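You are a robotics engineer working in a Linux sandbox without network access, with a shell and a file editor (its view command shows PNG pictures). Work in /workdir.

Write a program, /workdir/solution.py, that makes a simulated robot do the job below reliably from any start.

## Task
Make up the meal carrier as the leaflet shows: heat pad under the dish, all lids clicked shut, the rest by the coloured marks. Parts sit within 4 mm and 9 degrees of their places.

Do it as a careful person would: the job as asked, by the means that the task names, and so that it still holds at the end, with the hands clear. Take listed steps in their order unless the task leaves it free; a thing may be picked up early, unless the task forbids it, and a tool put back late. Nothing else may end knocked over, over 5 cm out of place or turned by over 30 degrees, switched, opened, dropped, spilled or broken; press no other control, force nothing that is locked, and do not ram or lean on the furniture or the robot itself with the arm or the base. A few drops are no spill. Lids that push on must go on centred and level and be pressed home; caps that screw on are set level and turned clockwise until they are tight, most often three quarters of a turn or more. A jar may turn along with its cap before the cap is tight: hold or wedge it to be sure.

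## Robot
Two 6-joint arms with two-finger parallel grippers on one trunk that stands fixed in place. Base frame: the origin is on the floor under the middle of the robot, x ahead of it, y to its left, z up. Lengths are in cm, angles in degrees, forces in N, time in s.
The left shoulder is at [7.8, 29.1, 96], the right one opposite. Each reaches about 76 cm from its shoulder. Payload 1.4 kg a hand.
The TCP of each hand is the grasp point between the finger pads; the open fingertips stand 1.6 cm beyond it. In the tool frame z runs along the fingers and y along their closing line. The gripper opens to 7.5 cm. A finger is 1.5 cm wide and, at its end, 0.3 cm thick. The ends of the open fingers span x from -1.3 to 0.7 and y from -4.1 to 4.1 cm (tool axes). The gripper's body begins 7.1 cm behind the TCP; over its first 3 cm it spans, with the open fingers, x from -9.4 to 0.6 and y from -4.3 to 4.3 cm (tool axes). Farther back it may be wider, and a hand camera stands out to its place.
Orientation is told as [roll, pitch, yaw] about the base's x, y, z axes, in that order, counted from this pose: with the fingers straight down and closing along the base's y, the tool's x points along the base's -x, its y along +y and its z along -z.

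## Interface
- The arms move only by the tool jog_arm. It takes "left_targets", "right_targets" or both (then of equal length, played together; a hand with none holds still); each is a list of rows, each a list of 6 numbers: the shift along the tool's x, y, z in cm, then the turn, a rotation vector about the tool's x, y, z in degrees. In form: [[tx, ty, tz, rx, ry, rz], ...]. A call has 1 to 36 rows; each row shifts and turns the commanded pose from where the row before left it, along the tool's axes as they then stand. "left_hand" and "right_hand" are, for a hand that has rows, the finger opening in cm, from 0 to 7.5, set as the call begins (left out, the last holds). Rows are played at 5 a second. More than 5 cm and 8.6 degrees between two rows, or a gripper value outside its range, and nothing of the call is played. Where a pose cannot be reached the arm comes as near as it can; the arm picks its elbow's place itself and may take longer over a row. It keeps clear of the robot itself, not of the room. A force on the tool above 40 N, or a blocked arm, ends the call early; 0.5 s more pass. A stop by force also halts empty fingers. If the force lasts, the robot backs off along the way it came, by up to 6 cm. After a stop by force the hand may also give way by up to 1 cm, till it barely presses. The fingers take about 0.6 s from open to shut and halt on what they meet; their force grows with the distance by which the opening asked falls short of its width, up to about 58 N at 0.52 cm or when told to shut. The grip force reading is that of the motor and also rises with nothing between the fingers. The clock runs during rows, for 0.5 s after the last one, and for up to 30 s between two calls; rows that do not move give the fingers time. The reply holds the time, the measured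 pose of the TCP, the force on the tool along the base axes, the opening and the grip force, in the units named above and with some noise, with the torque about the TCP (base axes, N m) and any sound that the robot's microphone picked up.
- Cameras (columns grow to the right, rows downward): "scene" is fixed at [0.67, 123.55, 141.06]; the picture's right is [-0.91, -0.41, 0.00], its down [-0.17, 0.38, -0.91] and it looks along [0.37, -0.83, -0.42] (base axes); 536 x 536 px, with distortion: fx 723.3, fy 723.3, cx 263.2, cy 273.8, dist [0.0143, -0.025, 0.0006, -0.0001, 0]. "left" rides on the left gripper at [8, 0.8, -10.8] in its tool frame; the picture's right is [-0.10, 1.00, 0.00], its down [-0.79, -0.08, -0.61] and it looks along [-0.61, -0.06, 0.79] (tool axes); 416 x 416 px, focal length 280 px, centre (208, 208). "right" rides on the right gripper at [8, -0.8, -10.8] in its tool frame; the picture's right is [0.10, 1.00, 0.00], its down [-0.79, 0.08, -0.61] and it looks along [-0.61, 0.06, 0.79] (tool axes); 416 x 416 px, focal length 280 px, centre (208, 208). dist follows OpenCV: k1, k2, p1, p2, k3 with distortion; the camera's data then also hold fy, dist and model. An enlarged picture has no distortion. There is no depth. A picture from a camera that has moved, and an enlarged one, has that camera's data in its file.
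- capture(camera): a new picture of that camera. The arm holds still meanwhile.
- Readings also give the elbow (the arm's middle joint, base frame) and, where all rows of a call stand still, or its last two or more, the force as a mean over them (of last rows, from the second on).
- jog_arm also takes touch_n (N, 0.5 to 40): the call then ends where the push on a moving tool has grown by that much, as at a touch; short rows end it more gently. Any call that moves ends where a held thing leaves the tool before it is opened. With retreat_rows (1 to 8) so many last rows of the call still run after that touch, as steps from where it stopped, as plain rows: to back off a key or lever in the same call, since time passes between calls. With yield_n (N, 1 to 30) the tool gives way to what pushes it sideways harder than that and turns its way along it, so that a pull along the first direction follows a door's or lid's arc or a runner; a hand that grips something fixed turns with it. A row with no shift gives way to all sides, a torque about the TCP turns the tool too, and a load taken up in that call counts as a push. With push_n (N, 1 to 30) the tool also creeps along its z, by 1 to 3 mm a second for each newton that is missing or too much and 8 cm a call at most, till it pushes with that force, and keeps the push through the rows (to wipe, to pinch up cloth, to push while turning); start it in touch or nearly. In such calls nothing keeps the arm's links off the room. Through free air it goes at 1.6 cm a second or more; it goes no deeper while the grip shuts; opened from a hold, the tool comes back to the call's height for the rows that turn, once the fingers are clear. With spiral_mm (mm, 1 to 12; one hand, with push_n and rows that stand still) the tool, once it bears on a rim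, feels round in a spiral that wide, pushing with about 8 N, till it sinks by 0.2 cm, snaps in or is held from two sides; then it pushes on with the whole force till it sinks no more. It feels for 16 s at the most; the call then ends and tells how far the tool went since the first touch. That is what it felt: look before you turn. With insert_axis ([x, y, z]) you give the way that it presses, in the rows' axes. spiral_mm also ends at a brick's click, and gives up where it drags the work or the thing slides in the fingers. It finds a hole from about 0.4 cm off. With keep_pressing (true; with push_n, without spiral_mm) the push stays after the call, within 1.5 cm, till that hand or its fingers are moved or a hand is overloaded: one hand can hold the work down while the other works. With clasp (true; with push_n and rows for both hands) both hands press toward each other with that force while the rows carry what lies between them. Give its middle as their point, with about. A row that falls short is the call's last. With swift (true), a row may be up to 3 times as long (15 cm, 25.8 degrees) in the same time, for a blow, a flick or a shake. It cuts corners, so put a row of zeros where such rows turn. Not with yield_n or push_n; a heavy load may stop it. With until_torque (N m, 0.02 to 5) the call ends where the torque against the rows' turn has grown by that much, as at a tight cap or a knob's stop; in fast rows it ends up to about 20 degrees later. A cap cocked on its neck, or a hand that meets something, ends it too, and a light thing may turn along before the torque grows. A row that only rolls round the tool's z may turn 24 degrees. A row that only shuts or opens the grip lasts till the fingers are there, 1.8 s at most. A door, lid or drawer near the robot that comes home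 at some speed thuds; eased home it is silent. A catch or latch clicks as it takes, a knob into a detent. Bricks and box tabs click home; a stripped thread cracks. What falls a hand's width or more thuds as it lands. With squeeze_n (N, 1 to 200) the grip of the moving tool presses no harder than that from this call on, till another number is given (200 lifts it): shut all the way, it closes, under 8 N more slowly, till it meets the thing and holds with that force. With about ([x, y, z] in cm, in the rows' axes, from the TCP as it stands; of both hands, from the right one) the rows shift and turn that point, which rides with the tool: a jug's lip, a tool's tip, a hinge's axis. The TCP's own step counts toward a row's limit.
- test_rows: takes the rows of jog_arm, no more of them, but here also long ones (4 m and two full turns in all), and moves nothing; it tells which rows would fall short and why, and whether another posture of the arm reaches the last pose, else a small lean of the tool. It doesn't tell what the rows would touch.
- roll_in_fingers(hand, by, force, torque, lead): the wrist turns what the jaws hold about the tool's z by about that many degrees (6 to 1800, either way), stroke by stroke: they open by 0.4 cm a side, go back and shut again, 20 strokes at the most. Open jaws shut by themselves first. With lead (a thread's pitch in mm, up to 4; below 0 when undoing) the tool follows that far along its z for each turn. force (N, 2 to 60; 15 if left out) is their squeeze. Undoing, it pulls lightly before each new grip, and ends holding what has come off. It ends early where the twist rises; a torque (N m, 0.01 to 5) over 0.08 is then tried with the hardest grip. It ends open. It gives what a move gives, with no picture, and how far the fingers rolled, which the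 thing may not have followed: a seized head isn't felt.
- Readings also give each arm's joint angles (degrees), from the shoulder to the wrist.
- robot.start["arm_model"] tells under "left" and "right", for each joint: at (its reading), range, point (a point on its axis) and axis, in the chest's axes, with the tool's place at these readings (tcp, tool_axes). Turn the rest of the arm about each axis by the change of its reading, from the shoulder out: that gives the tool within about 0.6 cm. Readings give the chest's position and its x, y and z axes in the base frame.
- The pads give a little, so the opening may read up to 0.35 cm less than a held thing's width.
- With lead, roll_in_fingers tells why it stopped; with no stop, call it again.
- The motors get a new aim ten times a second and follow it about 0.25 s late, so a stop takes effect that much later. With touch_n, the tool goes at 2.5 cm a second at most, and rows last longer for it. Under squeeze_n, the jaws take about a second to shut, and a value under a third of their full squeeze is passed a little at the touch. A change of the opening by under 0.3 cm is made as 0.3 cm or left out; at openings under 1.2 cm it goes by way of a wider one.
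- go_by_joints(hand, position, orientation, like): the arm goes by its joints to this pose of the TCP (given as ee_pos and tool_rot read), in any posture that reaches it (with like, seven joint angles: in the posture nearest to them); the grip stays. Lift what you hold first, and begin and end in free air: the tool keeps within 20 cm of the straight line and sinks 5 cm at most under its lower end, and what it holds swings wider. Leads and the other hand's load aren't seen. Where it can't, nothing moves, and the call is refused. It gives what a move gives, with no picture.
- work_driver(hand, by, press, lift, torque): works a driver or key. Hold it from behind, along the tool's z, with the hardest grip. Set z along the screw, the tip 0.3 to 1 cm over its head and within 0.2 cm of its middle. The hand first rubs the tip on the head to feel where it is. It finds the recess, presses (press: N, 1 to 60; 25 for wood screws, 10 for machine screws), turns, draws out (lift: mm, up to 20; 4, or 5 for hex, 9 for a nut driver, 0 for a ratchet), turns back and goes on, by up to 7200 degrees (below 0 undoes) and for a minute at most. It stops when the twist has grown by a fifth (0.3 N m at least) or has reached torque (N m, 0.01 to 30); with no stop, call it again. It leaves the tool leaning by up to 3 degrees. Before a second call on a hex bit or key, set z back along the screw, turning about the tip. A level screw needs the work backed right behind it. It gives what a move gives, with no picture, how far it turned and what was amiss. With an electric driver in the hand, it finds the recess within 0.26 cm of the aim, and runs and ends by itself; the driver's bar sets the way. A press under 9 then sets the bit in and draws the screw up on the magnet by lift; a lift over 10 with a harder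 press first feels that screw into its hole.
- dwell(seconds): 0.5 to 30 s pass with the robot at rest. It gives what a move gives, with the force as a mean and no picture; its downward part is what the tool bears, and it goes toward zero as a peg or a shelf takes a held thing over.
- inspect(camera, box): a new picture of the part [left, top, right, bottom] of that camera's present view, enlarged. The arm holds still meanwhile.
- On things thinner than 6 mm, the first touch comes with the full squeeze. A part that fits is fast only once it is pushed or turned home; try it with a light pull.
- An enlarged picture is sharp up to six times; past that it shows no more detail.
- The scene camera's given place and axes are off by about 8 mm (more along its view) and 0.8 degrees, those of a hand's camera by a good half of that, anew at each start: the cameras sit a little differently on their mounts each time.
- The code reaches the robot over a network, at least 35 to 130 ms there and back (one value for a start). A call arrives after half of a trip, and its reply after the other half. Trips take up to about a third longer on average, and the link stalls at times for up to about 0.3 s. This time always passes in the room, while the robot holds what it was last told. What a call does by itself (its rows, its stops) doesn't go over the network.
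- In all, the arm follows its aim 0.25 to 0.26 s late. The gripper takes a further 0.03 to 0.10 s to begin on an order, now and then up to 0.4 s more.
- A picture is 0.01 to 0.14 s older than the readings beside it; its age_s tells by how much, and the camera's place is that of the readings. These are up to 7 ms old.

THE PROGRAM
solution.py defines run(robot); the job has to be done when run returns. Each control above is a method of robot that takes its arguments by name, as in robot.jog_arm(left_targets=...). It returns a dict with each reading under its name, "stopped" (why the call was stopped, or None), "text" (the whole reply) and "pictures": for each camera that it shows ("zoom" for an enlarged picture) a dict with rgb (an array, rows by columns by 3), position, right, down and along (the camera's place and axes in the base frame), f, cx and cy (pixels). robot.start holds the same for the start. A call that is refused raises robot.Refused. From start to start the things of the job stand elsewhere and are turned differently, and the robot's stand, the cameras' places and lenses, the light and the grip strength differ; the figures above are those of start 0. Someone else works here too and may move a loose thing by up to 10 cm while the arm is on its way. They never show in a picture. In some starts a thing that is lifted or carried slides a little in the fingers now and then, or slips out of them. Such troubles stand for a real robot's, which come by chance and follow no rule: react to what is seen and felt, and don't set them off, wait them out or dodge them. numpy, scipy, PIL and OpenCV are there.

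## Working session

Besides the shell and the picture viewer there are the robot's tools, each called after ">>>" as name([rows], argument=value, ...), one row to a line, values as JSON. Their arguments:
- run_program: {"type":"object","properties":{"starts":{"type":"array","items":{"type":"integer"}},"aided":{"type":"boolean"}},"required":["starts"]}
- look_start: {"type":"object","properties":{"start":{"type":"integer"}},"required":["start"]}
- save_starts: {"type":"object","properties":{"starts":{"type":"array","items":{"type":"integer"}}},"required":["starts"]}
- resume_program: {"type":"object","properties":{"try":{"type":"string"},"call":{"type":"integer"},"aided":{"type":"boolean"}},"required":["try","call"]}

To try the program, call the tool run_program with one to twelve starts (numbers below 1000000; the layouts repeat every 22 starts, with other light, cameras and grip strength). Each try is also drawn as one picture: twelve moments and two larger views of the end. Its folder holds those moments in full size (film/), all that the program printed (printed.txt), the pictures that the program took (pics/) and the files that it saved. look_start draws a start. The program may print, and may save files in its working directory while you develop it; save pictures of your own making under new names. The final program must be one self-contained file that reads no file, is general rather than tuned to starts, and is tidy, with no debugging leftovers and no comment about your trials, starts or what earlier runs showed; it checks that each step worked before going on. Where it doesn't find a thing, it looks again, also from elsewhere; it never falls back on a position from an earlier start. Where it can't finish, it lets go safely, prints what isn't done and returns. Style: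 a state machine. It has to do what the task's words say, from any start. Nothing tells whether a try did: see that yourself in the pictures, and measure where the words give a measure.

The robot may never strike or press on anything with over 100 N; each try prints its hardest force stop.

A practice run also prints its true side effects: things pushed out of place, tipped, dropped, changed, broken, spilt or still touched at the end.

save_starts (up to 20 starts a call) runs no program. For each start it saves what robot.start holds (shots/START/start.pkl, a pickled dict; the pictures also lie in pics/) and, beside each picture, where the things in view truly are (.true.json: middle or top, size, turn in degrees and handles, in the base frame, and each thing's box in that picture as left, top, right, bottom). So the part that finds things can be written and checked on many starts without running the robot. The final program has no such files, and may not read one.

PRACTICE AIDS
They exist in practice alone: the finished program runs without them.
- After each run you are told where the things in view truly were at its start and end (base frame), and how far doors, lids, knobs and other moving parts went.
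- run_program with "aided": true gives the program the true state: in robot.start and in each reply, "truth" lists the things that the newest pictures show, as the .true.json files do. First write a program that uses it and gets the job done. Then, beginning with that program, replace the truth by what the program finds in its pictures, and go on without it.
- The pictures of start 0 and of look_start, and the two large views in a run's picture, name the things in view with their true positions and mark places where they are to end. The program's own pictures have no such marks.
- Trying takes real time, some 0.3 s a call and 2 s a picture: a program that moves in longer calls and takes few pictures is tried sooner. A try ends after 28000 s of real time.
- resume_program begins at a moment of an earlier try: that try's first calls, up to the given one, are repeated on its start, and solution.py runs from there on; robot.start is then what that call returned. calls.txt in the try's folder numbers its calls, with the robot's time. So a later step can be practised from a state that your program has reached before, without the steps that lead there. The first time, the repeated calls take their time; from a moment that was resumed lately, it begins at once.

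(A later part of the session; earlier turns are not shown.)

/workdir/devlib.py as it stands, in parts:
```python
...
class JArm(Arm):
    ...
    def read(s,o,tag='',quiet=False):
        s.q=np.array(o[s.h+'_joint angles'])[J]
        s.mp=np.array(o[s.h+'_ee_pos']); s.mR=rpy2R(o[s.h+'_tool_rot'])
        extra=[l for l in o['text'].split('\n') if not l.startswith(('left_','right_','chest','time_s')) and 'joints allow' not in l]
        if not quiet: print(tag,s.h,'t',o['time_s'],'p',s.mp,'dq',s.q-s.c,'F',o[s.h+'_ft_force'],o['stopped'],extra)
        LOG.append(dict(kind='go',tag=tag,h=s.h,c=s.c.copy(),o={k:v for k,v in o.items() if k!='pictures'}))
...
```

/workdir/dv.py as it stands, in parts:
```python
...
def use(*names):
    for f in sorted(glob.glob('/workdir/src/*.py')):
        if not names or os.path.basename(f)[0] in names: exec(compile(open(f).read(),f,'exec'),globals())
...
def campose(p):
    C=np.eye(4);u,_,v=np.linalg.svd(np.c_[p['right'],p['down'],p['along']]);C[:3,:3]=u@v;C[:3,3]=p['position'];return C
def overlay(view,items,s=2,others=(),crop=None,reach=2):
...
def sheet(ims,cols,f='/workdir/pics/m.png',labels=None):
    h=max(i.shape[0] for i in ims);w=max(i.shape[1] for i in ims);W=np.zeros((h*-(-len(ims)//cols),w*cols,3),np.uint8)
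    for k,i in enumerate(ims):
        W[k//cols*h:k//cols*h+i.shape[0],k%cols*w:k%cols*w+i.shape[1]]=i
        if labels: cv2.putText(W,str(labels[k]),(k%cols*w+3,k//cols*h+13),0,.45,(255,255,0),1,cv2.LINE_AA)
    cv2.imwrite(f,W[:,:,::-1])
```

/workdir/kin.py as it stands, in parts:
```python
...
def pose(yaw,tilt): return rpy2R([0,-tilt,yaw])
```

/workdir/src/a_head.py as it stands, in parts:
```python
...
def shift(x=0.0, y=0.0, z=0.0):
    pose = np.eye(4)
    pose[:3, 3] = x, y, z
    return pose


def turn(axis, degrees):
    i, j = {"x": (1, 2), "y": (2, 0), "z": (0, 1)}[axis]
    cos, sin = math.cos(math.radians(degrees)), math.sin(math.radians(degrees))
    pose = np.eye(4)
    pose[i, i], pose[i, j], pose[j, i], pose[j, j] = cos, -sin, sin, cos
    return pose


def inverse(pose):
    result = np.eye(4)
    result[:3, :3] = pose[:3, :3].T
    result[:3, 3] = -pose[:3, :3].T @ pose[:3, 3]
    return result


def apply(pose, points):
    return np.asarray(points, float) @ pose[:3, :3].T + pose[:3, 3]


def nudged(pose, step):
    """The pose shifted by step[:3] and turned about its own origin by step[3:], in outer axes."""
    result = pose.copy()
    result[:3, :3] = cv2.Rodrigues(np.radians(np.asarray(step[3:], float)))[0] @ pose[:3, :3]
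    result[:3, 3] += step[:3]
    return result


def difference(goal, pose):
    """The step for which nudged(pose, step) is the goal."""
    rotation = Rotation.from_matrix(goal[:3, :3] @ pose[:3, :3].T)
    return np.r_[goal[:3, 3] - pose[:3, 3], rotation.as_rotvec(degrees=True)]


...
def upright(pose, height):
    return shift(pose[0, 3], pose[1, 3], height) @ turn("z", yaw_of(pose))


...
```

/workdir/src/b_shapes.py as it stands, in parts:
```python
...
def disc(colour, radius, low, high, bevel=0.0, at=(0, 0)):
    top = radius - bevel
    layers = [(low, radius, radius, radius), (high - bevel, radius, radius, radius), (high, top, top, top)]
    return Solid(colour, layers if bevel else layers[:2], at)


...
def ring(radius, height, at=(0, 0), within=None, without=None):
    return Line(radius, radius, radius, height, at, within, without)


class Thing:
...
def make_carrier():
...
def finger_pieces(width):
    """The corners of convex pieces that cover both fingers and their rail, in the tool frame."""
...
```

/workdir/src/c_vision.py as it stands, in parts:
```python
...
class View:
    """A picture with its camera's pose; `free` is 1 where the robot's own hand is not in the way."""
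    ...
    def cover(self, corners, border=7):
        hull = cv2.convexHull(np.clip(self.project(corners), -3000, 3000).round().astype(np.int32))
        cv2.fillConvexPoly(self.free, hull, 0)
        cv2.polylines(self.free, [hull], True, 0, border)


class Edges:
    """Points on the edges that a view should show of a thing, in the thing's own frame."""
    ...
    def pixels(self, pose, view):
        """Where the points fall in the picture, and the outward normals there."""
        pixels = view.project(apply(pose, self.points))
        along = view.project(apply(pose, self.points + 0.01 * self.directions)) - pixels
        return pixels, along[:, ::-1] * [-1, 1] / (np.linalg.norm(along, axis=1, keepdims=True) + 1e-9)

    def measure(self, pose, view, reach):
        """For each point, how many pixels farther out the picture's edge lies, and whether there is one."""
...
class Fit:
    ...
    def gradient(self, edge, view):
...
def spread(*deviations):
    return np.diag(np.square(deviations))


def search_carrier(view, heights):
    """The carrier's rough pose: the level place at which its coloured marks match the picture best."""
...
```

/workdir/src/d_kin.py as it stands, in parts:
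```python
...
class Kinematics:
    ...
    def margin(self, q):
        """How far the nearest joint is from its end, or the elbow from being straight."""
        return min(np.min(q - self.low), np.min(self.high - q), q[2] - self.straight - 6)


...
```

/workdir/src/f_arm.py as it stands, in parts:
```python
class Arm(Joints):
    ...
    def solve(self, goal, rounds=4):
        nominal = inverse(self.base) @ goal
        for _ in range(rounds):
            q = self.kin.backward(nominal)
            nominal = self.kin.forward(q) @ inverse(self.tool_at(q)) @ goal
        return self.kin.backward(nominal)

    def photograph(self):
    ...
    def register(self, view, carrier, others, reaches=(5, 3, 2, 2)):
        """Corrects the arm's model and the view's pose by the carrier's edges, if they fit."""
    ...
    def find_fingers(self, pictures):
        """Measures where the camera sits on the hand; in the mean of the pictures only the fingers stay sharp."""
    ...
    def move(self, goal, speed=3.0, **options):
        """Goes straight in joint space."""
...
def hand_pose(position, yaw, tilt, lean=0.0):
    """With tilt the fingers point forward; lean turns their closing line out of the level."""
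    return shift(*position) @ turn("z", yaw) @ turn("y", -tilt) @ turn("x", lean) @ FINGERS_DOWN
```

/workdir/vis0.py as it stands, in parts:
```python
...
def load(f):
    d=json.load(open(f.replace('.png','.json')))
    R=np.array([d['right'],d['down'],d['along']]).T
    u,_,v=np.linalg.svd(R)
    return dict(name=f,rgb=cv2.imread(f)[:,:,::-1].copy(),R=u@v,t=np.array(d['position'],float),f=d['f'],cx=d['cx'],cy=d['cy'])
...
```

View /workdir/start0/pics/000_scene.png

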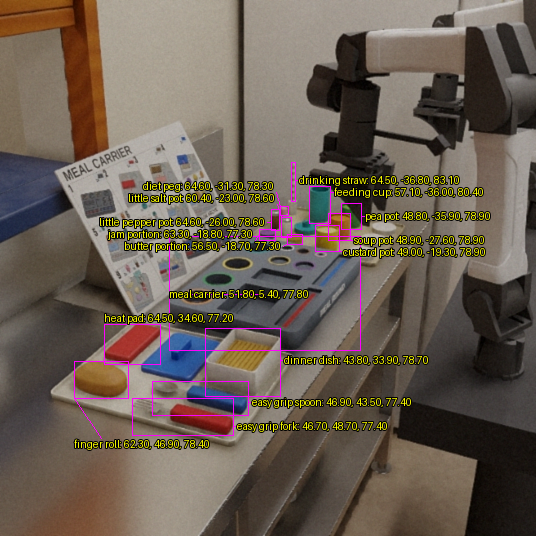

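```bash
cd /workdir; ls runs; ls runs/010_start4; cat shots/0/pics/000_scene.true.json | head -c 6000; python3 -c "
exec(open('dv.py').read())
L=pickle.load(open('runs/010_start4/log.pkl','rb'))
print([(i,l['tag'],l['h']) for i,l in enumerate(L)])
T=[l for l in L if l['tag']=='tray' and l['h']=='left']
sheet([l['pic']['rgb'] for l in T],4,labels=range(len(T)))
"
```

```text
002_start0
003_start0
004_start3
005_start6
007_start3
008_start3
009_start4
010_start4
calls.txt
film
film.png
log.pkl
pics
printed.txt
solution.py
{"time_s": 0.0, "things": [{"name": "meal carrier", "centre": [51.8, 5.4, 77.8], "size": [36.0, 26.0, 3.6], "yaw": -91.0, "tilt": 0, "foot_top_z": [76.0, 79.6], "box": [169, 236, 360, 350]}, {"name": "heat pad", "centre": [64.5, 34.6, 77.2], "size": [10.8, 5.0, 1.6], "yaw": -88.0, "tilt": 0, "foot_top_z": [76.4, 78.0], "box": [104, 324, 160, 364]}, {"name": "dinner dish", "centre": [43.8, 33.9, 78.7], "size": [11.5, 8.5, 4.6], "yaw": -88.0, "tilt": 0, "foot_top_z": [76.4, 81.0], "box": [205, 328, 280, 396]}, {"name": "finger roll", "centre": [62.3, 46.9, 78.4], "size": [5.0, 8.5, 4.0], "yaw": -88.0, "tilt": 0, "foot_top_z": [76.4, 80.4], "box": [74, 361, 128, 398]}, {"name": "easy grip fork", "centre": [46.7, 48.7, 77.4], "size": [15.6, 2.4, 2.0], "yaw": 2.0, "tilt": 0, "foot_top_z": [76.4, 78.4], "box": [132, 398, 233, 435]}, {"name": "easy grip spoon", "centre": [46.9, 43.5, 77.4], "size": [15.6, 2.6, 2.0], "yaw": 2.0, "tilt": 0, "foot_top_z": [76.4, 78.4], "box": [152, 381, 248, 415]}, {"name": "soup pot", "centre": [48.9, -27.6, 78.9], "size": [5.0, 5.0, 5.0], "yaw": -91.0, "tilt": 0, "foot_top_z": [76.4, 81.4], "box": [328, 213, 350, 240]}, {"name": "pea pot", "centre": [48.8, -35.9, 78.9], "size": [5.0, 5.0, 5.0], "yaw": -91.0, "tilt": 0, "foot_top_z":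 [76.4, 81.4], "box": [341, 203, 361, 229]}, {"name": "custard pot", "centre": [49.0, -19.3, 78.9], "size": [5.0, 5.0, 5.0], "yaw": -91.0, "tilt": 0, "foot_top_z": [76.4, 81.4], "box": [315, 225, 339, 251]}, {"name": "feeding cup", "centre": [57.1, -36.0, 80.4], "size": [5.0, 5.0, 8.0], "yaw": -91.0, "tilt": 0, "foot_top_z": [76.4, 84.4], "box": [309, 186, 330, 223]}, {"name": "drinking straw", "centre": [64.5, -36.8, 83.1], "size": [0.8, 0.8, 13.5], "yaw": -91.0, "tilt": 0, "foot_top_z": [76.4, 89.9], "box": [291, 162, 295, 201]}, {"name": "butter portion", "centre": [56.5, -18.7, 77.3], "size": [3.6, 3.6, 1.9], "yaw": -91.0, "tilt": 0, "foot_top_z": [76.4, 78.3], "box": [287, 234, 302, 244]}, {"name": "jam portion", "centre": [63.3, -18.8, 77.3], "size": [3.6, 3.6, 1.9], "yaw": -91.0, "tilt": 0, "foot_top_z": [76.4, 78.3], "box": [259, 229, 275, 240]}, {"name": "little salt pot", "centre": [60.4, -23.0, 78.6], "size": [2.2, 2.2, 4.5], "yaw": -91.0, "tilt": 0, "foot_top_z": [76.4, 80.9], "box": [281, 217, 291, 237]}, {"name": "little pepper pot", "centre": [64.6, -26.0, 78.6], "size": [2.2, 2.2, 4.5], "yaw": -91.0, "tilt": 0, "foot_top_z": [76.4, 80.9], "box": [271, 209, 279, 230]}, {"name": "diet peg", "centre": [64.6, -31.3, 78.3], "size": [1.8, 1.8, 3.4], "yaw": -91.0, "tilt": 0, "foot_top_z": [76.6, 80.0], "box": [280, 206, 288, 215]}]}[(0, 'cal', 'left'), (1, 'cal', 'left'), (2, 'cal', 'left'), (3, 'cal', 'left'), (4, 'cal', 'left'), (5, 'cal', 'left'), (6, 'cal', 'left'), (7, 'cal', 'left'), (8, 'cal', 'left'), (9, 'arrive', 'left'), (10, 'centre', 'left'), (11, 'p0', 'left'), (12, 'p0', 'left'), (13, 'p0', 'left'), (14, 'p0', 'left'), (15, 'p0', 'left'), (16, 'p0', 'left'), (17, 'p1', 'left'), (18, 'p1', 'left'), (19, 'p1', 'left'), (20, 'p1', 'left'), (21, 'p1',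 'left'), (22, 'p1', 'left'), (23, 'p2', 'left'), (24, 'p2', 'left'), (25, 'p2', 'left'), (26, 'p2', 'left'), (27, 'p2', 'left'), (28, 'p2', 'left'), (29, 'p3', 'left'), (30, 'p3', 'left'), (31, 'p3', 'left'), (32, 'p3', 'left'), (33, 'p3', 'left'), (34, 'p3', 'left'), (35, 'p4', 'left'), (36, 'p4', 'left'), (37, 'p4', 'left'), (38, 'p4', 'left'), (39, 'p4', 'left'), (40, 'p4', 'left'), (41, 'tray', 'left'), (42, 'tray', 'left'), (43, 'tray', 'left'), (44, 'tray', 'left'), (45, 'tray', 'left'), (46, 'tray', 'left'), (47, 'tray', 'left'), (48, 'tray', 'left'), (49, 'tray', 'left'), (50, 'tray', 'left'), (51, 'tray', 'left'), (52, 'tray', 'left'), (53, 'cal', 'right'), (54, 'cal', 'right'), (55, 'cal', 'right'), (56, 'cal', 'right'), (57, 'cal', 'right'), (58, 'cal', 'right'), (59, 'cal', 'right'), (60, 'cal', 'right'), (61, 'tray', 'right'), (62, 'tray', 'right'), (63, 'tray', 'right'), (64, 'tray', 'right'), (65, 'tray', 'right'), (66, 'tray', 'right'), (67, 'tray', 'right'), (68, 'tray', 'right'), (69, 'tray', 'right'), (70, 'tray', 'right'), (71, 'tray', 'right'), (72, 'tray', 'right')]
```

View /workdir/pics/m.png

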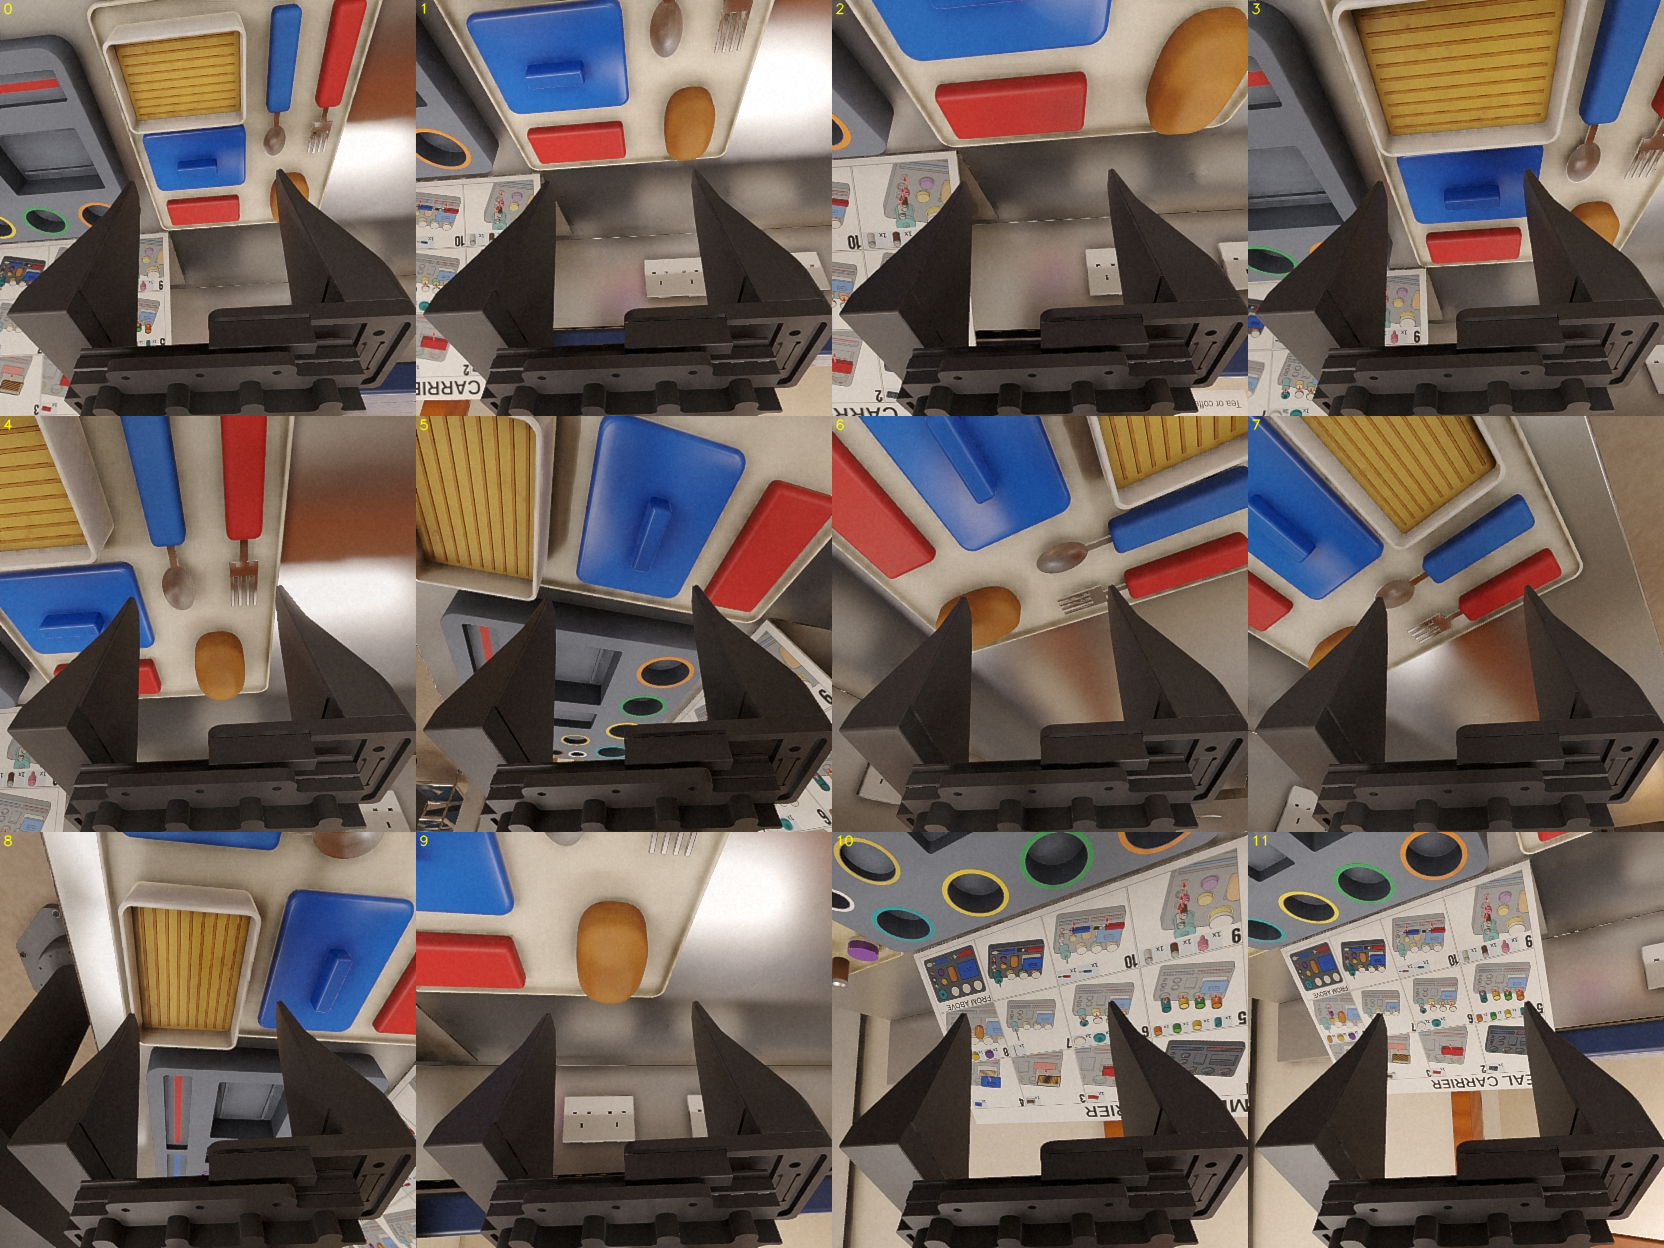

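```bash
cd /workdir; cat > solution.py <<'EOF'
exec(open('/workdir/dv.py').read());use('a','b','c','d','e','f')
LOG=[]
def go(A,*p):
    T=hand_pose(p[:3],*p[3:])
    for k in range(30):
        if A.kin.margin(A.solve(T))>6: break
        d=(A.base@A.kin.shoulder)[:3,3]-T[:3,3];d[2]=0;T=shift(*(d/np.linalg.norm(d)))@T
    A.move(T)
def shot(A,C,tag,reg=True,**k):
    v=A.photograph();p0=A.grip_frame
    F=A.register(v,C,[],**k) if reg else None
    if F: print(tag,A.hand,p0[:3,3],F.count,F.hits,difference(A.grip_frame,p0))
    LOG.append(dict(tag=tag,h=A.hand,pic=A.picture,pose=v.pose,q=A.q,motors=A.motors,effort=A.effort,command=A.command,frame=A.grip_frame,free=v.free>0,mount=A.mount));return v
def zoom(A,box):
    z=A.robot.inspect(camera=A.hand,box=box)['pictures']['zoom']
    LOG.append(dict(LOG[-1],tag='zoom',pic=z,pose=LOG[-1]['pose']@inverse(campose(A.picture))@campose(z)))
def run(robot):
    L=Arm(robot,'left');R=Arm(robot,'right');C=make_carrier()
    A=R
    pics=[robot.start['pictures'][A.hand]]
    for p in [(34,-30,99,0,10),(34,-10,100,20,15)]:
        A.move(hand_pose(p[:3],*p[3:]));v=A.photograph();pics.append(A.picture)
    F=A.find_fingers(pics);print('fingers',F.count,F.hits,difference(F.pose,np.eye(4)))
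    for p in [None,(34,0,100,30,15),(34,-20,100,10,15)]:
        if p: A.move(hand_pose(p[:3],*p[3:]))
        v=A.photograph();g=search_carrier(v,np.arange(70,90,2));F=Fit(C,g,spread(2,2,2,4,4,4),[v],reaches=(12,9,6,4,3,2));print(F.pose,F.count,F.hits)
        if F.quality>.55 and F.hits>200: break
    else: return
    A.base=inverse(upright(F.pose,F.pose[2,3]))
    shot(A,C,'cal',reaches=(16,12,9,6,4,3,2,2))
    for p in [(-4,-10,9,25,15),(4,-12,9,25,32),(2,-8,14,45,30,8),(-6,-14,9,60,10),(-4,-12,9,0,25,-8),(-2,-16,10,70,25),(-8,-4,10,20,5)]:
        go(A,*p);shot(A,C,'cal',reaches=(14,9,6,4,3,2,2,2))
    for p in [(-4,-14,4,20,5),(6,-12,4,20,15)]:
        go(A,*p);shot(A,C,'cal',reaches=(14,9,6,4,3,2,2,2))
    go(A,-4,-16,14,20,15)
    P=[(-10,-32,16,0,5),(0,-32,15,0,20),(8,-30,14,0,35),(-8,-33,6,0,0),(-8,-28,7,-50,10),(-6,-36,9,60,10),(6,-27,7,0,25),(10,-31,8,0,35),(4,-28,9,-50,20),(2,-34,10,40,20),(6,-42,14,-10,45),(-8,-24,2,0,45),(-6,-14,12,0,20),(0,-10,18,20,45)]
    for p in P:
        go(A,*p);shot(A,C,'tray',reg=False)
        if p[0] in (-8,10,6,4): zoom(A,[104,0,312,208])
    go(A,-18,-35,20,0,0)
    pickle.dump(LOG,open('log.pkl','wb'))
EOF
```

```text
(no output)
```

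>>> run_program(starts=[2])

```text
start 2: the program ran to its end; ended at 86 s after 61 calls; force stops 0; side effects: none; picture: runs/011_start2/film.png
truly, at the start (base frame, cm): meal carrier middle [48.2, 8.9, 77.8], turned -91.0 degrees; heat pad middle [60.3, 36.6, 77.2], turned -91.0 degrees; dinner dish middle [39.6, 37.1, 78.7], turned -91.0 degrees; finger roll middle [58.7, 49.0, 78.4], turned -91.0 degrees; easy grip fork middle [43.2, 51.7, 77.4], turned -1.0 degrees; easy grip spoon middle [43.2, 46.5, 77.4], turned -1.0 degrees; soup pot middle [45.4, -24.1, 78.9], turned -91.0 degrees; pea pot middle [45.3, -32.4, 78.9], turned -91.0 degrees; custard pot middle [45.5, -15.8, 78.9], turned -91.0 degrees; feeding cup middle [53.6, -32.5, 80.4], turned -91.0 degrees; drinking straw middle [61.0, -33.2, 83.1], turned -91.0 degrees; butter portion middle [53.0, -15.2, 77.3], turned -91.0 degrees; jam portion middle [59.8, -15.2, 77.3], turned -91.0 degrees; little salt pot middle [56.9, -19.4, 78.6], turned -91.0 degrees; little pepper pot middle [61.0, -22.4, 78.6], turned -91.0 degrees; diet peg middle [61.1, -27.7, 78.3], turned -91.0 degrees
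truly, at the end (base frame, cm): meal carrier middle [48.2, 8.9, 77.8], turned -91.0 degrees; heat pad middle [60.3, 36.6, 77.2], turned -91.0 degrees; dinner dish middle [39.6, 37.1, 78.7], turned -91.0 degrees; finger roll middle [58.7, 49.0, 78.4], turned -91.0 degrees; easy grip fork middle [43.2, 51.7, 77.4], turned -1.0 degrees; easy grip spoon middle [43.2, 46.5, 77.4], turned -1.0 degrees; soup pot middle [45.4, -24.1, 78.9], turned -91.0 degrees; pea pot middle [45.3, -32.4, 78.9], turned -91.0 degrees; custard pot middle [46.3, -14.3, 78.9], turned -86.0 degrees; feeding cup middle [53.6, -32.5, 80.4], turned -91.0 degrees; drinking straw middle [61.0, -33.2, 83.1], turned -91.0 degrees; butter portion middle [53.0, -15.2, 77.3], turned -91.0 degrees; jam portion middle [59.8, -15.2, 77.3], turned -91.0 degrees; little salt pot middle [56.9, -19.4, 78.6], turned -91.0 degrees; little pepper pot middle [61.0, -22.4, 78.6], turned -91.0 degrees; diet peg middle [61.1, -27.7, 78.3], turned -91.0 degrees
fingers 148 148 [ 0.24  0.32  0.2  -0.42 -0.26  0.11]
[[ 1.    0.01  0.05 47.48]
 [-0.01  1.    0.06  6.88]
 [-0.05 -0.06  1.   77.48]
 [ 0.    0.    0.    1.  ]] 1101 1065
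cal right [-13.21 -16.87  22.38] 1101 1069 [-1.02 -1.2  -1.63  3.25 -2.65 -0.07]
cal right [ -3.81 -10.09   8.91] 751 720 [-0.19 -0.42 -0.45 -0.09  0.15 -0.03]
cal right [  3.89 -12.31   8.37] 581 548 [-0.16  0.14 -0.04 -0.05  0.2   0.27]
cal right [ 2.17 -8.45 14.42] 624 607 [ 0.27 -0.07 -0.21 -0.13  0.09 -0.21]
cal right [ -6.15 -14.66   8.89] 876 817 [-0.18  0.14 -0.02 -0.13 -0.02  0.03]
cal right [ -3.88 -11.88   9.33] 572 546 [ 0.02  0.07 -0.05 -0.02  0.18 -0.02]
cal right [ -1.88 -15.96  10.05] 1045 984 [-0.07  0.07  0.06  0.11 -0.12  0.13]
cal right [-10.15  -6.07  10.16] 989 972 [-0.   -0.1  -0.08  0.05 -0.02 -0.07]
cal right [ -3.98 -14.21   4.04] 596 570 [ 0.09  0.05  0.17  0.17 -0.23 -0.01]
cal right [  3.36 -13.2    4.19] 417 381 [ 0.5  -0.03 -0.29 -0.05  0.15 -0.03]
```

```bash
cd /workdir; python3 -c "
exec(open('dv.py').read())
L=pickle.load(open('runs/011_start2/log.pkl','rb'))
T=[(i,l) for i,l in enumerate(L) if l['tag']=='tray']
sheet([l['pic']['rgb'] for i,l in T],4,labels=[i for i,l in T])
T=[(i,l) for i,l in enumerate(L) if l['tag']=='zoom']
print(T[0][1]['pic']['rgb'].shape)
sheet([cv2.resize(l['pic']['rgb'],(416,416),interpolation=cv2.INTER_AREA) for i,l in T],4,f='pics/z.png',labels=[i for i,l in T])
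"
```

```text
(416, 416, 3)
```

View /workdir/pics/m.png

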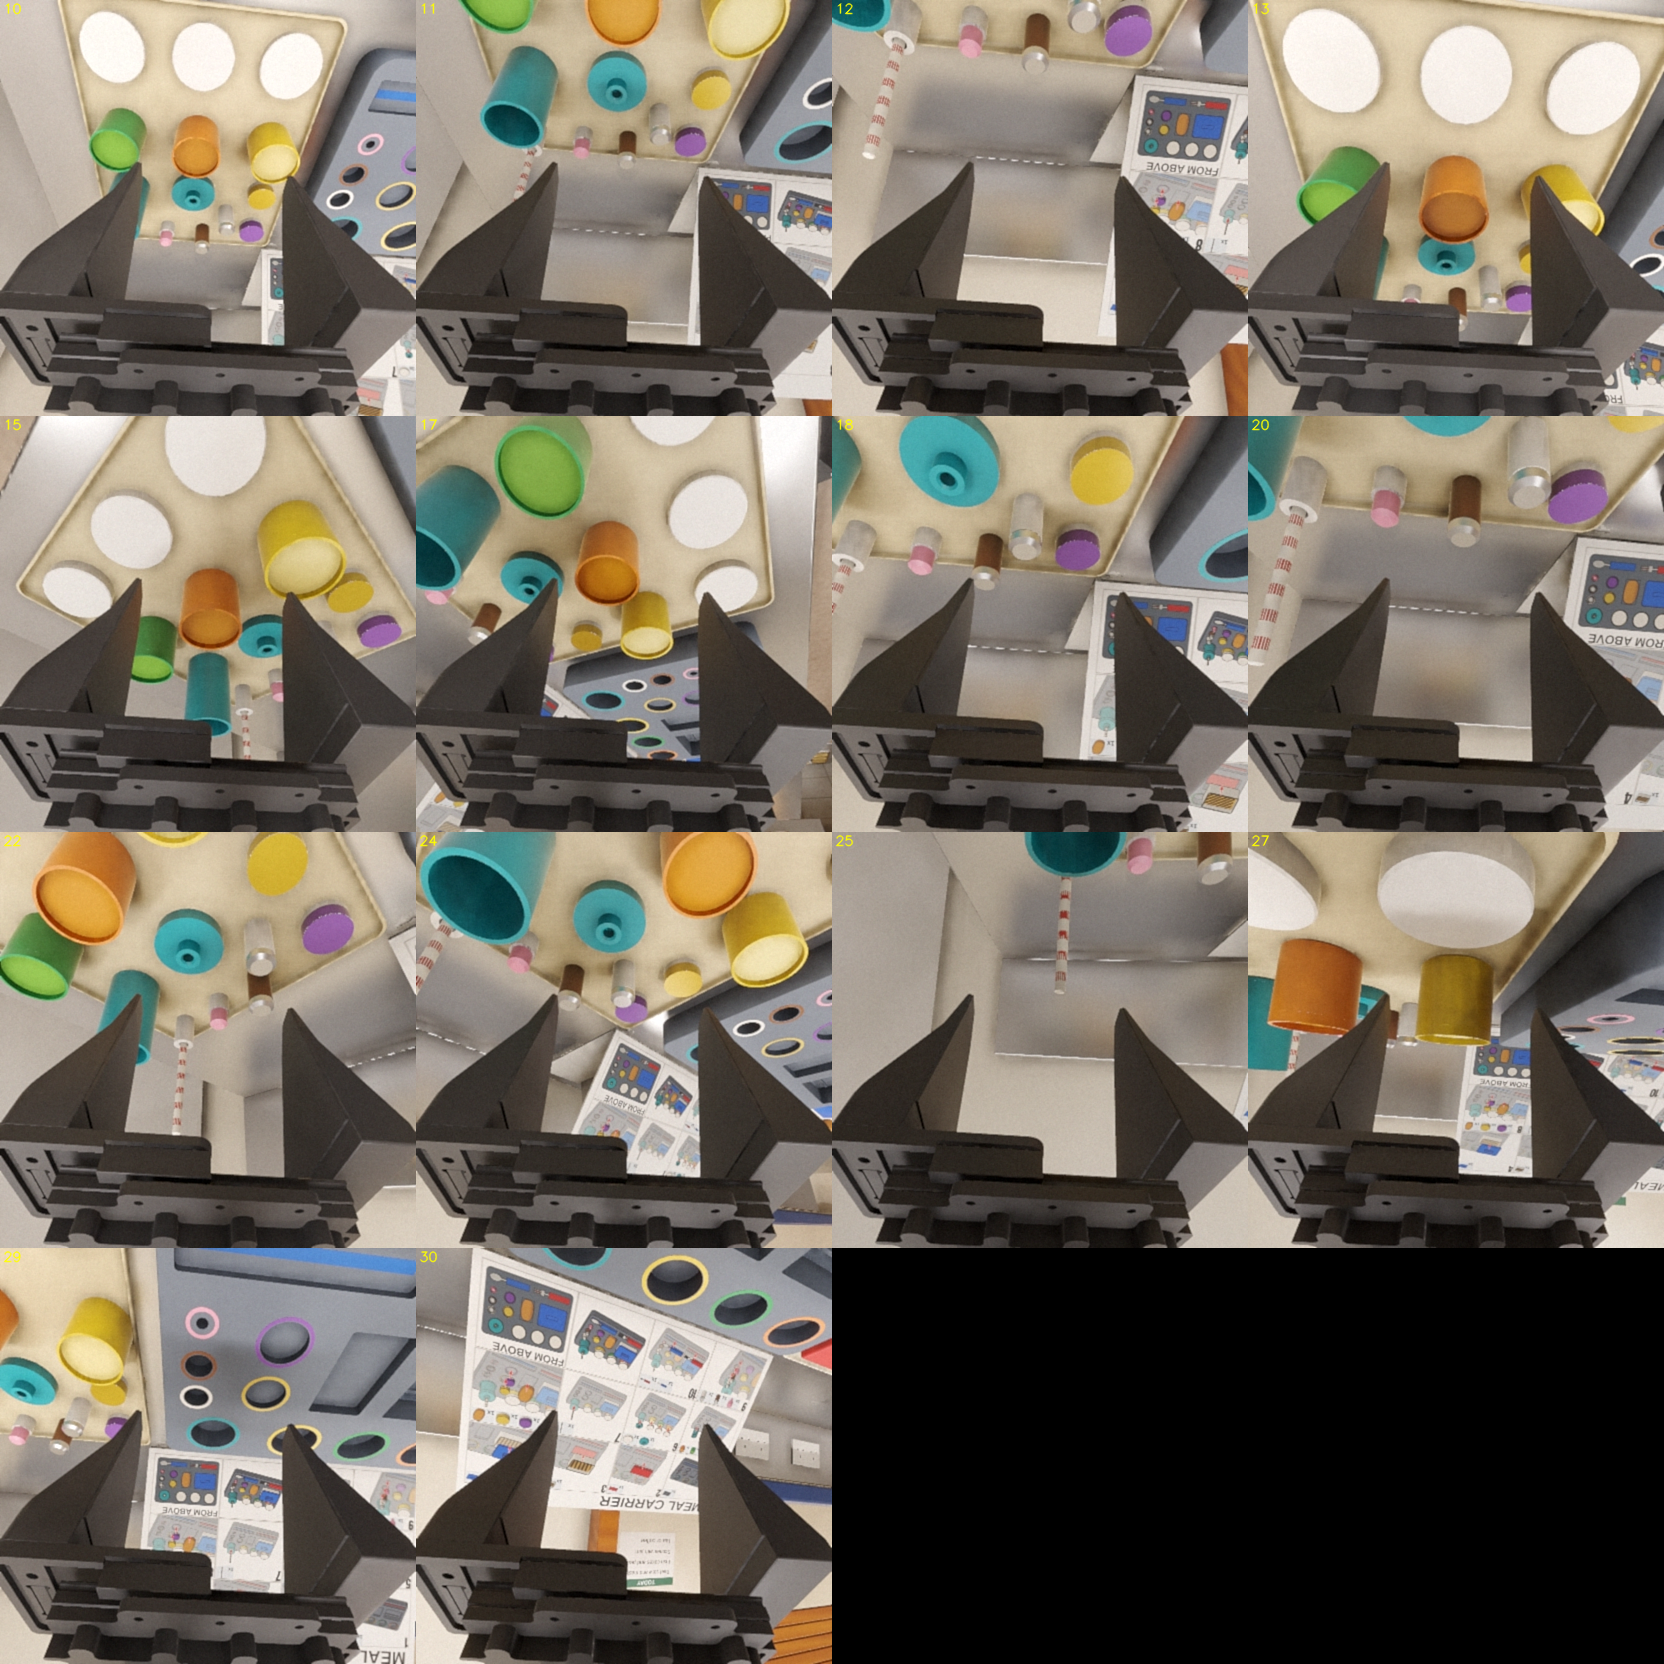

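View /workdir/pics/z.png

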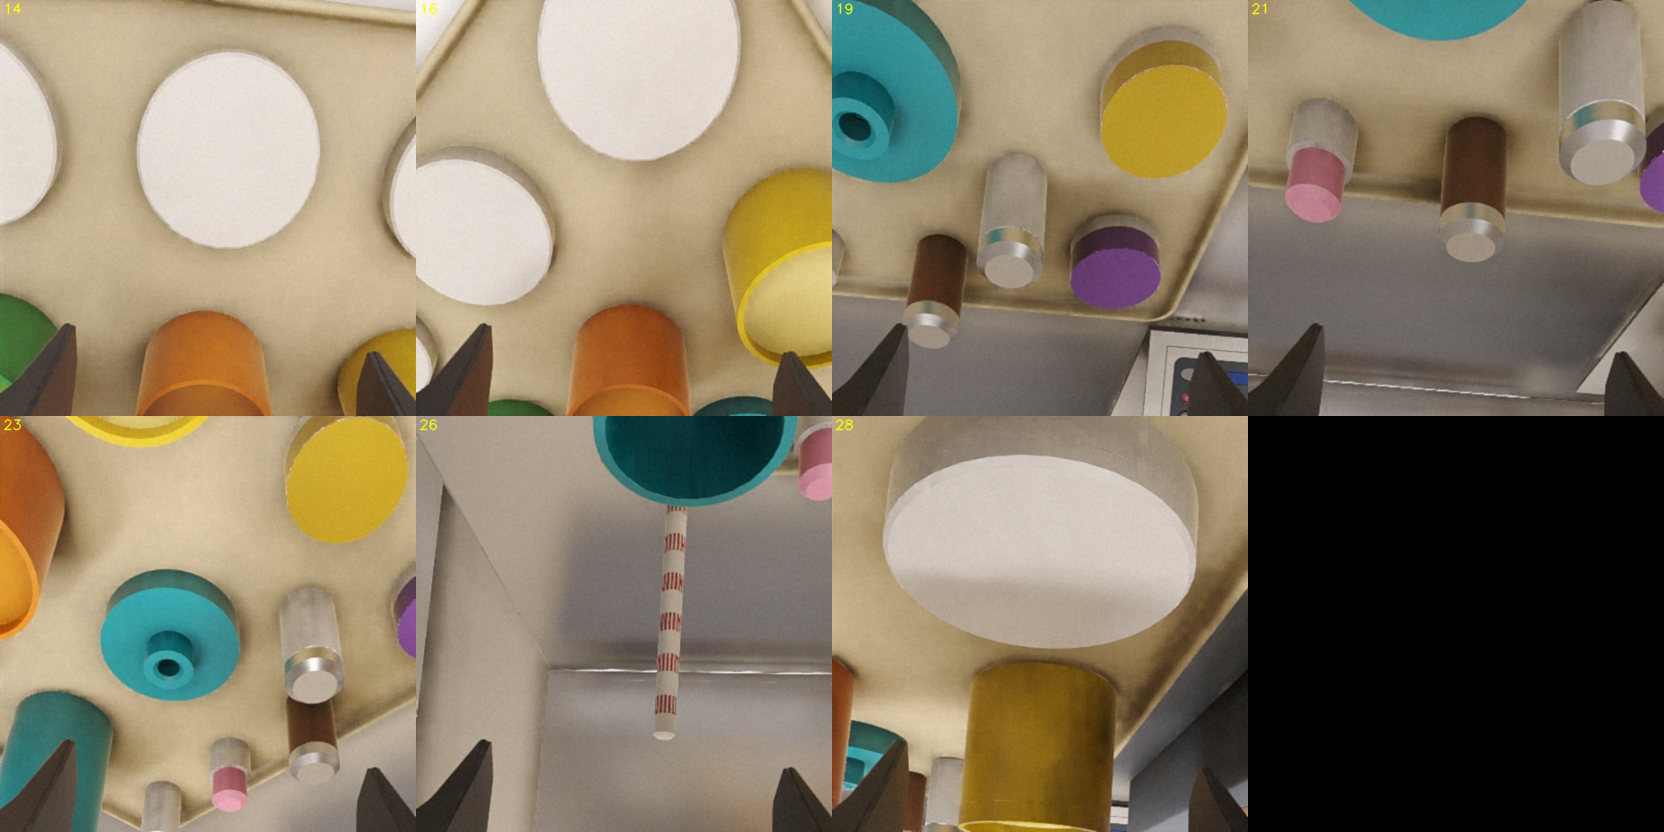

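```bash
cd /workdir; cat > meas.py <<'EOF'
exec(open('/workdir/dv.py').read());use('a','b','c','d','e','f')
from scipy.spatial import cKDTree
def views_of(run,tags,hand=None,skip=()):
    V=[]
    for i,l in enumerate(pickle.load(open(f'runs/{run}/log.pkl','rb'))):
        if l['tag'] in tags and (hand is None or l['h']==hand) and i not in skip:
            v=View(l['pic'],l['pose'].copy(),np.ones(3));v.i=i;v.zoom=l['tag']=='zoom'
            if v.zoom:
                for piece in finger_pieces(7.5): v.cover(apply(l['frame'],piece),14)
                v.parent=V[-1];v.rel=inverse(V[-1].pose)@v.pose
            else: v.free=l['free'].astype(np.float32)
            V.append(v)
    return V
def ba(V,P,makers,free,reaches=(8,5,3,2),vprior=(.3,.6),fixed=()):
    """makers: name->function(P)->Thing with pose; free: name->(sigma, users)"""
    M=[v for v in V if not v.zoom];names=list(free);n=len(names);P0=dict(P)
    for v in M: v.pose0=getattr(v,'pose0',v.pose.copy())
    for reach in reaches:
        TH={k:f(P) for k,f in makers.items()};ALT={}
        for j,nm in enumerate(names):
            for k,f in makers.items():
                class Spy(dict):
                    def __getitem__(s,x): s.used.add(x);return dict.__getitem__(s,x)
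                s=Spy(P,**{nm:P[nm]+.02});s.used=set();t=f(s)
                if nm in s.used: ALT.setdefault(k,[]).append((j,t))
        rows=[];miss=[];stat={}
        for v in V:
            m=M.index(v.parent if v.zoom else v)
            for k,t in TH.items():
                e=Edges(t,t.pose,v,[o for o in list(TH.values())+list(fixed) if o is not t])
                if len(e.points)<4: continue
                d,ok=e.measure(t.pose,v,reach*(2 if v.zoom else 1));px,nn=e.pixels(t.pose,v)
                J=np.zeros((len(d),n+6*len(M)))
                F=Fit.__new__(Fit);F.pose=t.pose;g=F.gradient(e,v)
                w=apply(t.pose,e.points);push=g[:,:3]
                J[:,n+6*m:n+6*m+6]=-np.c_[push,np.radians(np.cross(w-v.pose[:3,3],push))]
                for j,t2 in ALT.get(k,[]):
                    e2=Edges(t2,t2.pose,v)
                    if len(e2.points)<2: continue
                    p2,n2=e2.pixels(t2.pose,v);dist,ii=cKDTree(np.c_[apply(t2.pose,e2.points),n2]).query(np.c_[w,nn])
                    nm_=(nn+n2[ii]);nm_/=np.linalg.norm(nm_,axis=1,keepdims=True)+1e-9
                    J[:,j]=np.where(dist<.3,np.sum((p2[ii]-px)*nm_,axis=1)/.02,0)
                sc=1.5 if v.zoom else 1
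                rows.append(J[ok]/sc);miss.append(d[ok]/sc);s=stat.setdefault(k,[0,0]);s[0]+=len(d);s[1]+=int((ok&(abs(d)<.8*sc)).sum())
        A=np.vstack(rows);b=np.concatenate(miss)
        pr=np.r_[[1/free[k]**2 for k in names],np.tile([1/vprior[0]**2]*3+[1/vprior[1]**2]*3,len(M))]
        x0=np.r_[[P0[k]-P[k] for k in names],np.concatenate([difference(v.pose0,v.pose) for v in M])];x=np.zeros(len(pr))
        for sc in (.5,.3,.2,.2):
            w=1/(1+((b-A@x)/(sc*reach))**2);H=np.diag(pr)+A.T@(A*w[:,None]);x=np.linalg.solve(H,A.T@(b*w)+pr*x0)
        for j,k in enumerate(names): P[k]+=x[j]
        for m,v in enumerate(M): v.pose=nudged(v.pose,x[n+6*m:n+6*m+6])
        for v in V:
            if v.zoom: v.pose=v.parent.pose@v.rel
    sd=np.sqrt(np.diag(np.linalg.inv(H)))
    print({k:(round(float(P[k]),2),round(float(sd[j]),2)) for j,k in enumerate(names)});print(stat)
    return {k:f(P) for k,f in makers.items()}
def at(t,x,y,z=-3.2,yaw=0): t.pose=shift(x,y,z)@turn('z',yaw);return t
EOF
cat > m1.py <<'EOF'
exec(open('/workdir/meas.py').read())
V=views_of('011_start2',('tray','zoom'),skip=(29,30))
def cf(x,y): return apply(turn('z',1),(x-48.2,y-8.9,0))[:2]
P={};free={}
for k,xy in dict(soup=(45.4,-24.1),pea=(45.3,-32.4),cus=(45.5,-15.8),cup=(53.6,-32.5),straw=(61,-33.2),but=(53,-15.2),jam=(59.8,-15.2),salt=(56.9,-19.4),pep=(61,-22.4),peg=(61.1,-27.7)).items():
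    P[k+'x'],P[k+'y']=cf(*xy);free[k+'x']=free[k+'y']=.03
for k,xy in dict(l1=(-10.6,-24.7),l2=(-10.6,-33),l3=(-10.6,-41.3),cl=(6,-33)).items():
    P[k+'x'],P[k+'y']=xy;free[k+'x']=free[k+'y']=.5
S=dict(pi=2.3,ci=2.3,lr=2.8,lh=1.2,cr=2.8,ch=1.2,sr=.9,sh=2.4,si=.45,jb=.8,kb=3.5,kt=.75,gr=.9,gh=1.8,hr=1.05,hh=2.,tr=1.,th=3.5,str=.4)
P.update(S);free.update({k:.3 for k in S})
def X(P,k,t): return at(t,P[k+'x'],P[k+'y'])
def pot(c,h,k,i): return lambda P:X(P,k,Thing(k,[disc(c,2.5,0,h)],[ring(2.5,h),ring(P[i],h)]))
def lid(k): return lambda P:X(P,k,Thing(k,[disc(WHITE,P['lr'],0,P['lh'],.12)],[ring(P['lr']-.06,P['lh']-.03)]))
def por(c,k): return lambda P:X(P,k,Thing(k,[disc(WHITE,1.8,0,P['jb']),disc(c,1.8,P['jb'],1.9)],[ring(1.8,1.9)]))
def shk(c,k): return lambda P:X(P,k,Thing(k,[disc(c,1.1,0,P['kb']),disc(WHITE,1.1,P['kb'],4.5,1.1-P['kt'])],[ring(P['kt'],4.5)]))
MK=dict(carrier=lambda P:make_carrier(),soup=pot(ORANGE,5,'soup','pi'),pea=pot(GREEN,5,'pea','pi'),cus=pot(YELLOW,5,'cus','pi'),cup=pot(TEAL,8,'cup','ci'),l1=lid('l1'),l2=lid('l2'),l3=lid('l3'),
 but=por(YELLOW,'but'),jam=por(PURPLE,'jam'),salt=shk(WHITE,'salt'),pep=shk(BROWN,'pep'),
 cl=lambda P:X(P,'cl',Thing('cl',[disc(TEAL,P['cr'],0,P['ch']),disc(WHITE,P['sr'],P['ch'],P['sh'])],[ring(P['cr'],P['ch']),ring(P['sr'],P['sh']),ring(P['si'],P['sh'])])),
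 peg=lambda P:X(P,'peg',Thing('peg',[disc(WHITE,P['hr'],0,P['hh']),disc(PINK,P['gr'],P['hh'],3.6)],[ring(P['gr'],3.6)])),
 straw=lambda P:X(P,'straw',Thing('straw',[disc(WHITE,P['tr'],0,P['th']),disc(WHITE,P['str'],P['th'],13.5)],[ring(P['tr'],P['th'])])))
ba(V,P,MK,{k:free[k] for k in free if k[:-1] in('l1','l2','l3','cl')},reaches=(12,8,5))
TH=ba(V,P,MK,free,reaches=(5,4,3,3,2,2))
for v in V:
    if not v.zoom: print(v.i,difference(v.pose,v.pose0))
items=[(t,t.pose) for t in TH.values()]
sheet([overlay(v,items,others=TH.values(),reach=3) for v in V if v.i in(19,21,23,28,26,20)],3)
pickle.dump(([(v.i,v.pose) for v in V],P),open('m1.pkl','wb'))
EOF
time python3 m1.py
```

```text
{'l1x': (-10.6, 0.01), 'l1y': (-24.9, 0.01), 'l2x': (-10.52, 0.01), 'l2y': (-33.09, 0.01), 'l3x': (-10.46, 0.01), 'l3y': (-41.32, 0.01), 'clx': (6.07, 0.01), 'cly': (-32.95, 0.0)}
{'carrier': [1529, 1173], 'soup': [1394, 615], 'pea': [670, 316], 'cus': [1217, 645], 'cup': [1056, 504], 'l1': [691, 241], 'l2': [700, 210], 'l3': [407, 120], 'but': [877, 537], 'jam': [959, 726], 'salt': [967, 576], 'pep': [962, 452], 'cl': [1653, 697], 'peg': [897, 324], 'straw': [822, 435]}
{'soupx': (-2.24, 0.01), 'soupy': (-33.06, 0.01), 'peax': (-2.19, 0.01), 'peay': (-41.4, 0.01), 'cusx': (-2.27, 0.01), 'cusy': (-24.69, 0.01), 'cupx': (6.17, 0.01), 'cupy': (-41.34, 0.01), 'strawx': (13.54, 0.02), 'strawy': (-41.96, 0.01), 'butx': (5.22, 0.01), 'buty': (-23.96, 0.01), 'jamx': (12.04, 0.01), 'jamy': (-23.92, 0.01), 'saltx': (9.17, 0.01), 'salty': (-28.15, 0.01), 'pepx': (13.39, 0.01), 'pepy': (-31.13, 0.01), 'pegx': (13.43, 0.01), 'pegy': (-36.42, 0.01), 'l1x': (-10.68, 0.01), 'l1y': (-24.72, 0.01), 'l2x': (-10.64, 0.01), 'l2y': (-33.1, 0.01), 'l3x': (-10.59, 0.01), 'l3y': (-41.49, 0.01), 'clx': (6.09, 0.01), 'cly':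 (-33.0, 0.01), 'pi': (2.33, 0.0), 'ci': (2.19, 0.01), 'lr': (2.97, 0.0), 'lh': (1.11, 0.01), 'cr': (2.91, 0.0), 'ch': (1.14, 0.01), 'sr': (1.0, 0.01), 'sh': (2.33, 0.01), 'si': (0.43, 0.01), 'jb': (0.77, 0.01), 'kb': (3.57, 0.01), 'kt': (0.81, 0.0), 'gr': (0.81, 0.01), 'gh': (1.8, 0.3), 'hr': (1.06, 0.01), 'hh': (1.83, 0.02), 'tr': (1.1, 0.01), 'th': (3.52, 0.02), 'str': (0.4, 0.0)}
{'carrier': [1537, 1235], 'soup': [1398, 945], 'pea': [674, 390], 'cus': [1224, 790], 'cup': [1055, 747], 'l1': [725, 571], 'l2': [734, 588], 'l3': [427, 354], 'but': [866, 729], 'jam': [958, 800], 'salt': [958, 790], 'pep': [955, 648], 'cl': [1701, 1502], 'peg': [883, 507], 'straw': [807, 657]}
10 [ 0.33  0.05  0.32 -0.24  0.1   0.26]
11 [ 0.28 -0.    0.25  0.04 -0.09  0.41]
12 [ 0.33 -0.05  0.29  0.28 -0.04  0.57]
13 [ 0.57 -0.15  0.12  0.03 -0.13  0.24]
15 [ 0.46 -0.14  0.24  0.41  0.39  0.22]
17 [ 0.53 -0.11  0.26 -0.05 -0.31  0.36]
18 [ 0.38 -0.03  0.27  0.19 -0.07  0.39]
20 [ 0.42 -0.01  0.18  0.24  0.11  0.57]
22 [ 0.22 -0.07  0.32  0.39 -0.23  0.28]
24 [ 0.4  -0.12  0.16  0.15  0.07  0.47]
25 [ 0.49 -0.22  0.02  0.35 -0.27  0.94]
27 [ 0.42 -0.01 -0.31 -0.11  0.17  0.66]
real	0m11.612s
user	0m12.769s
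sys	0m0.168s
```

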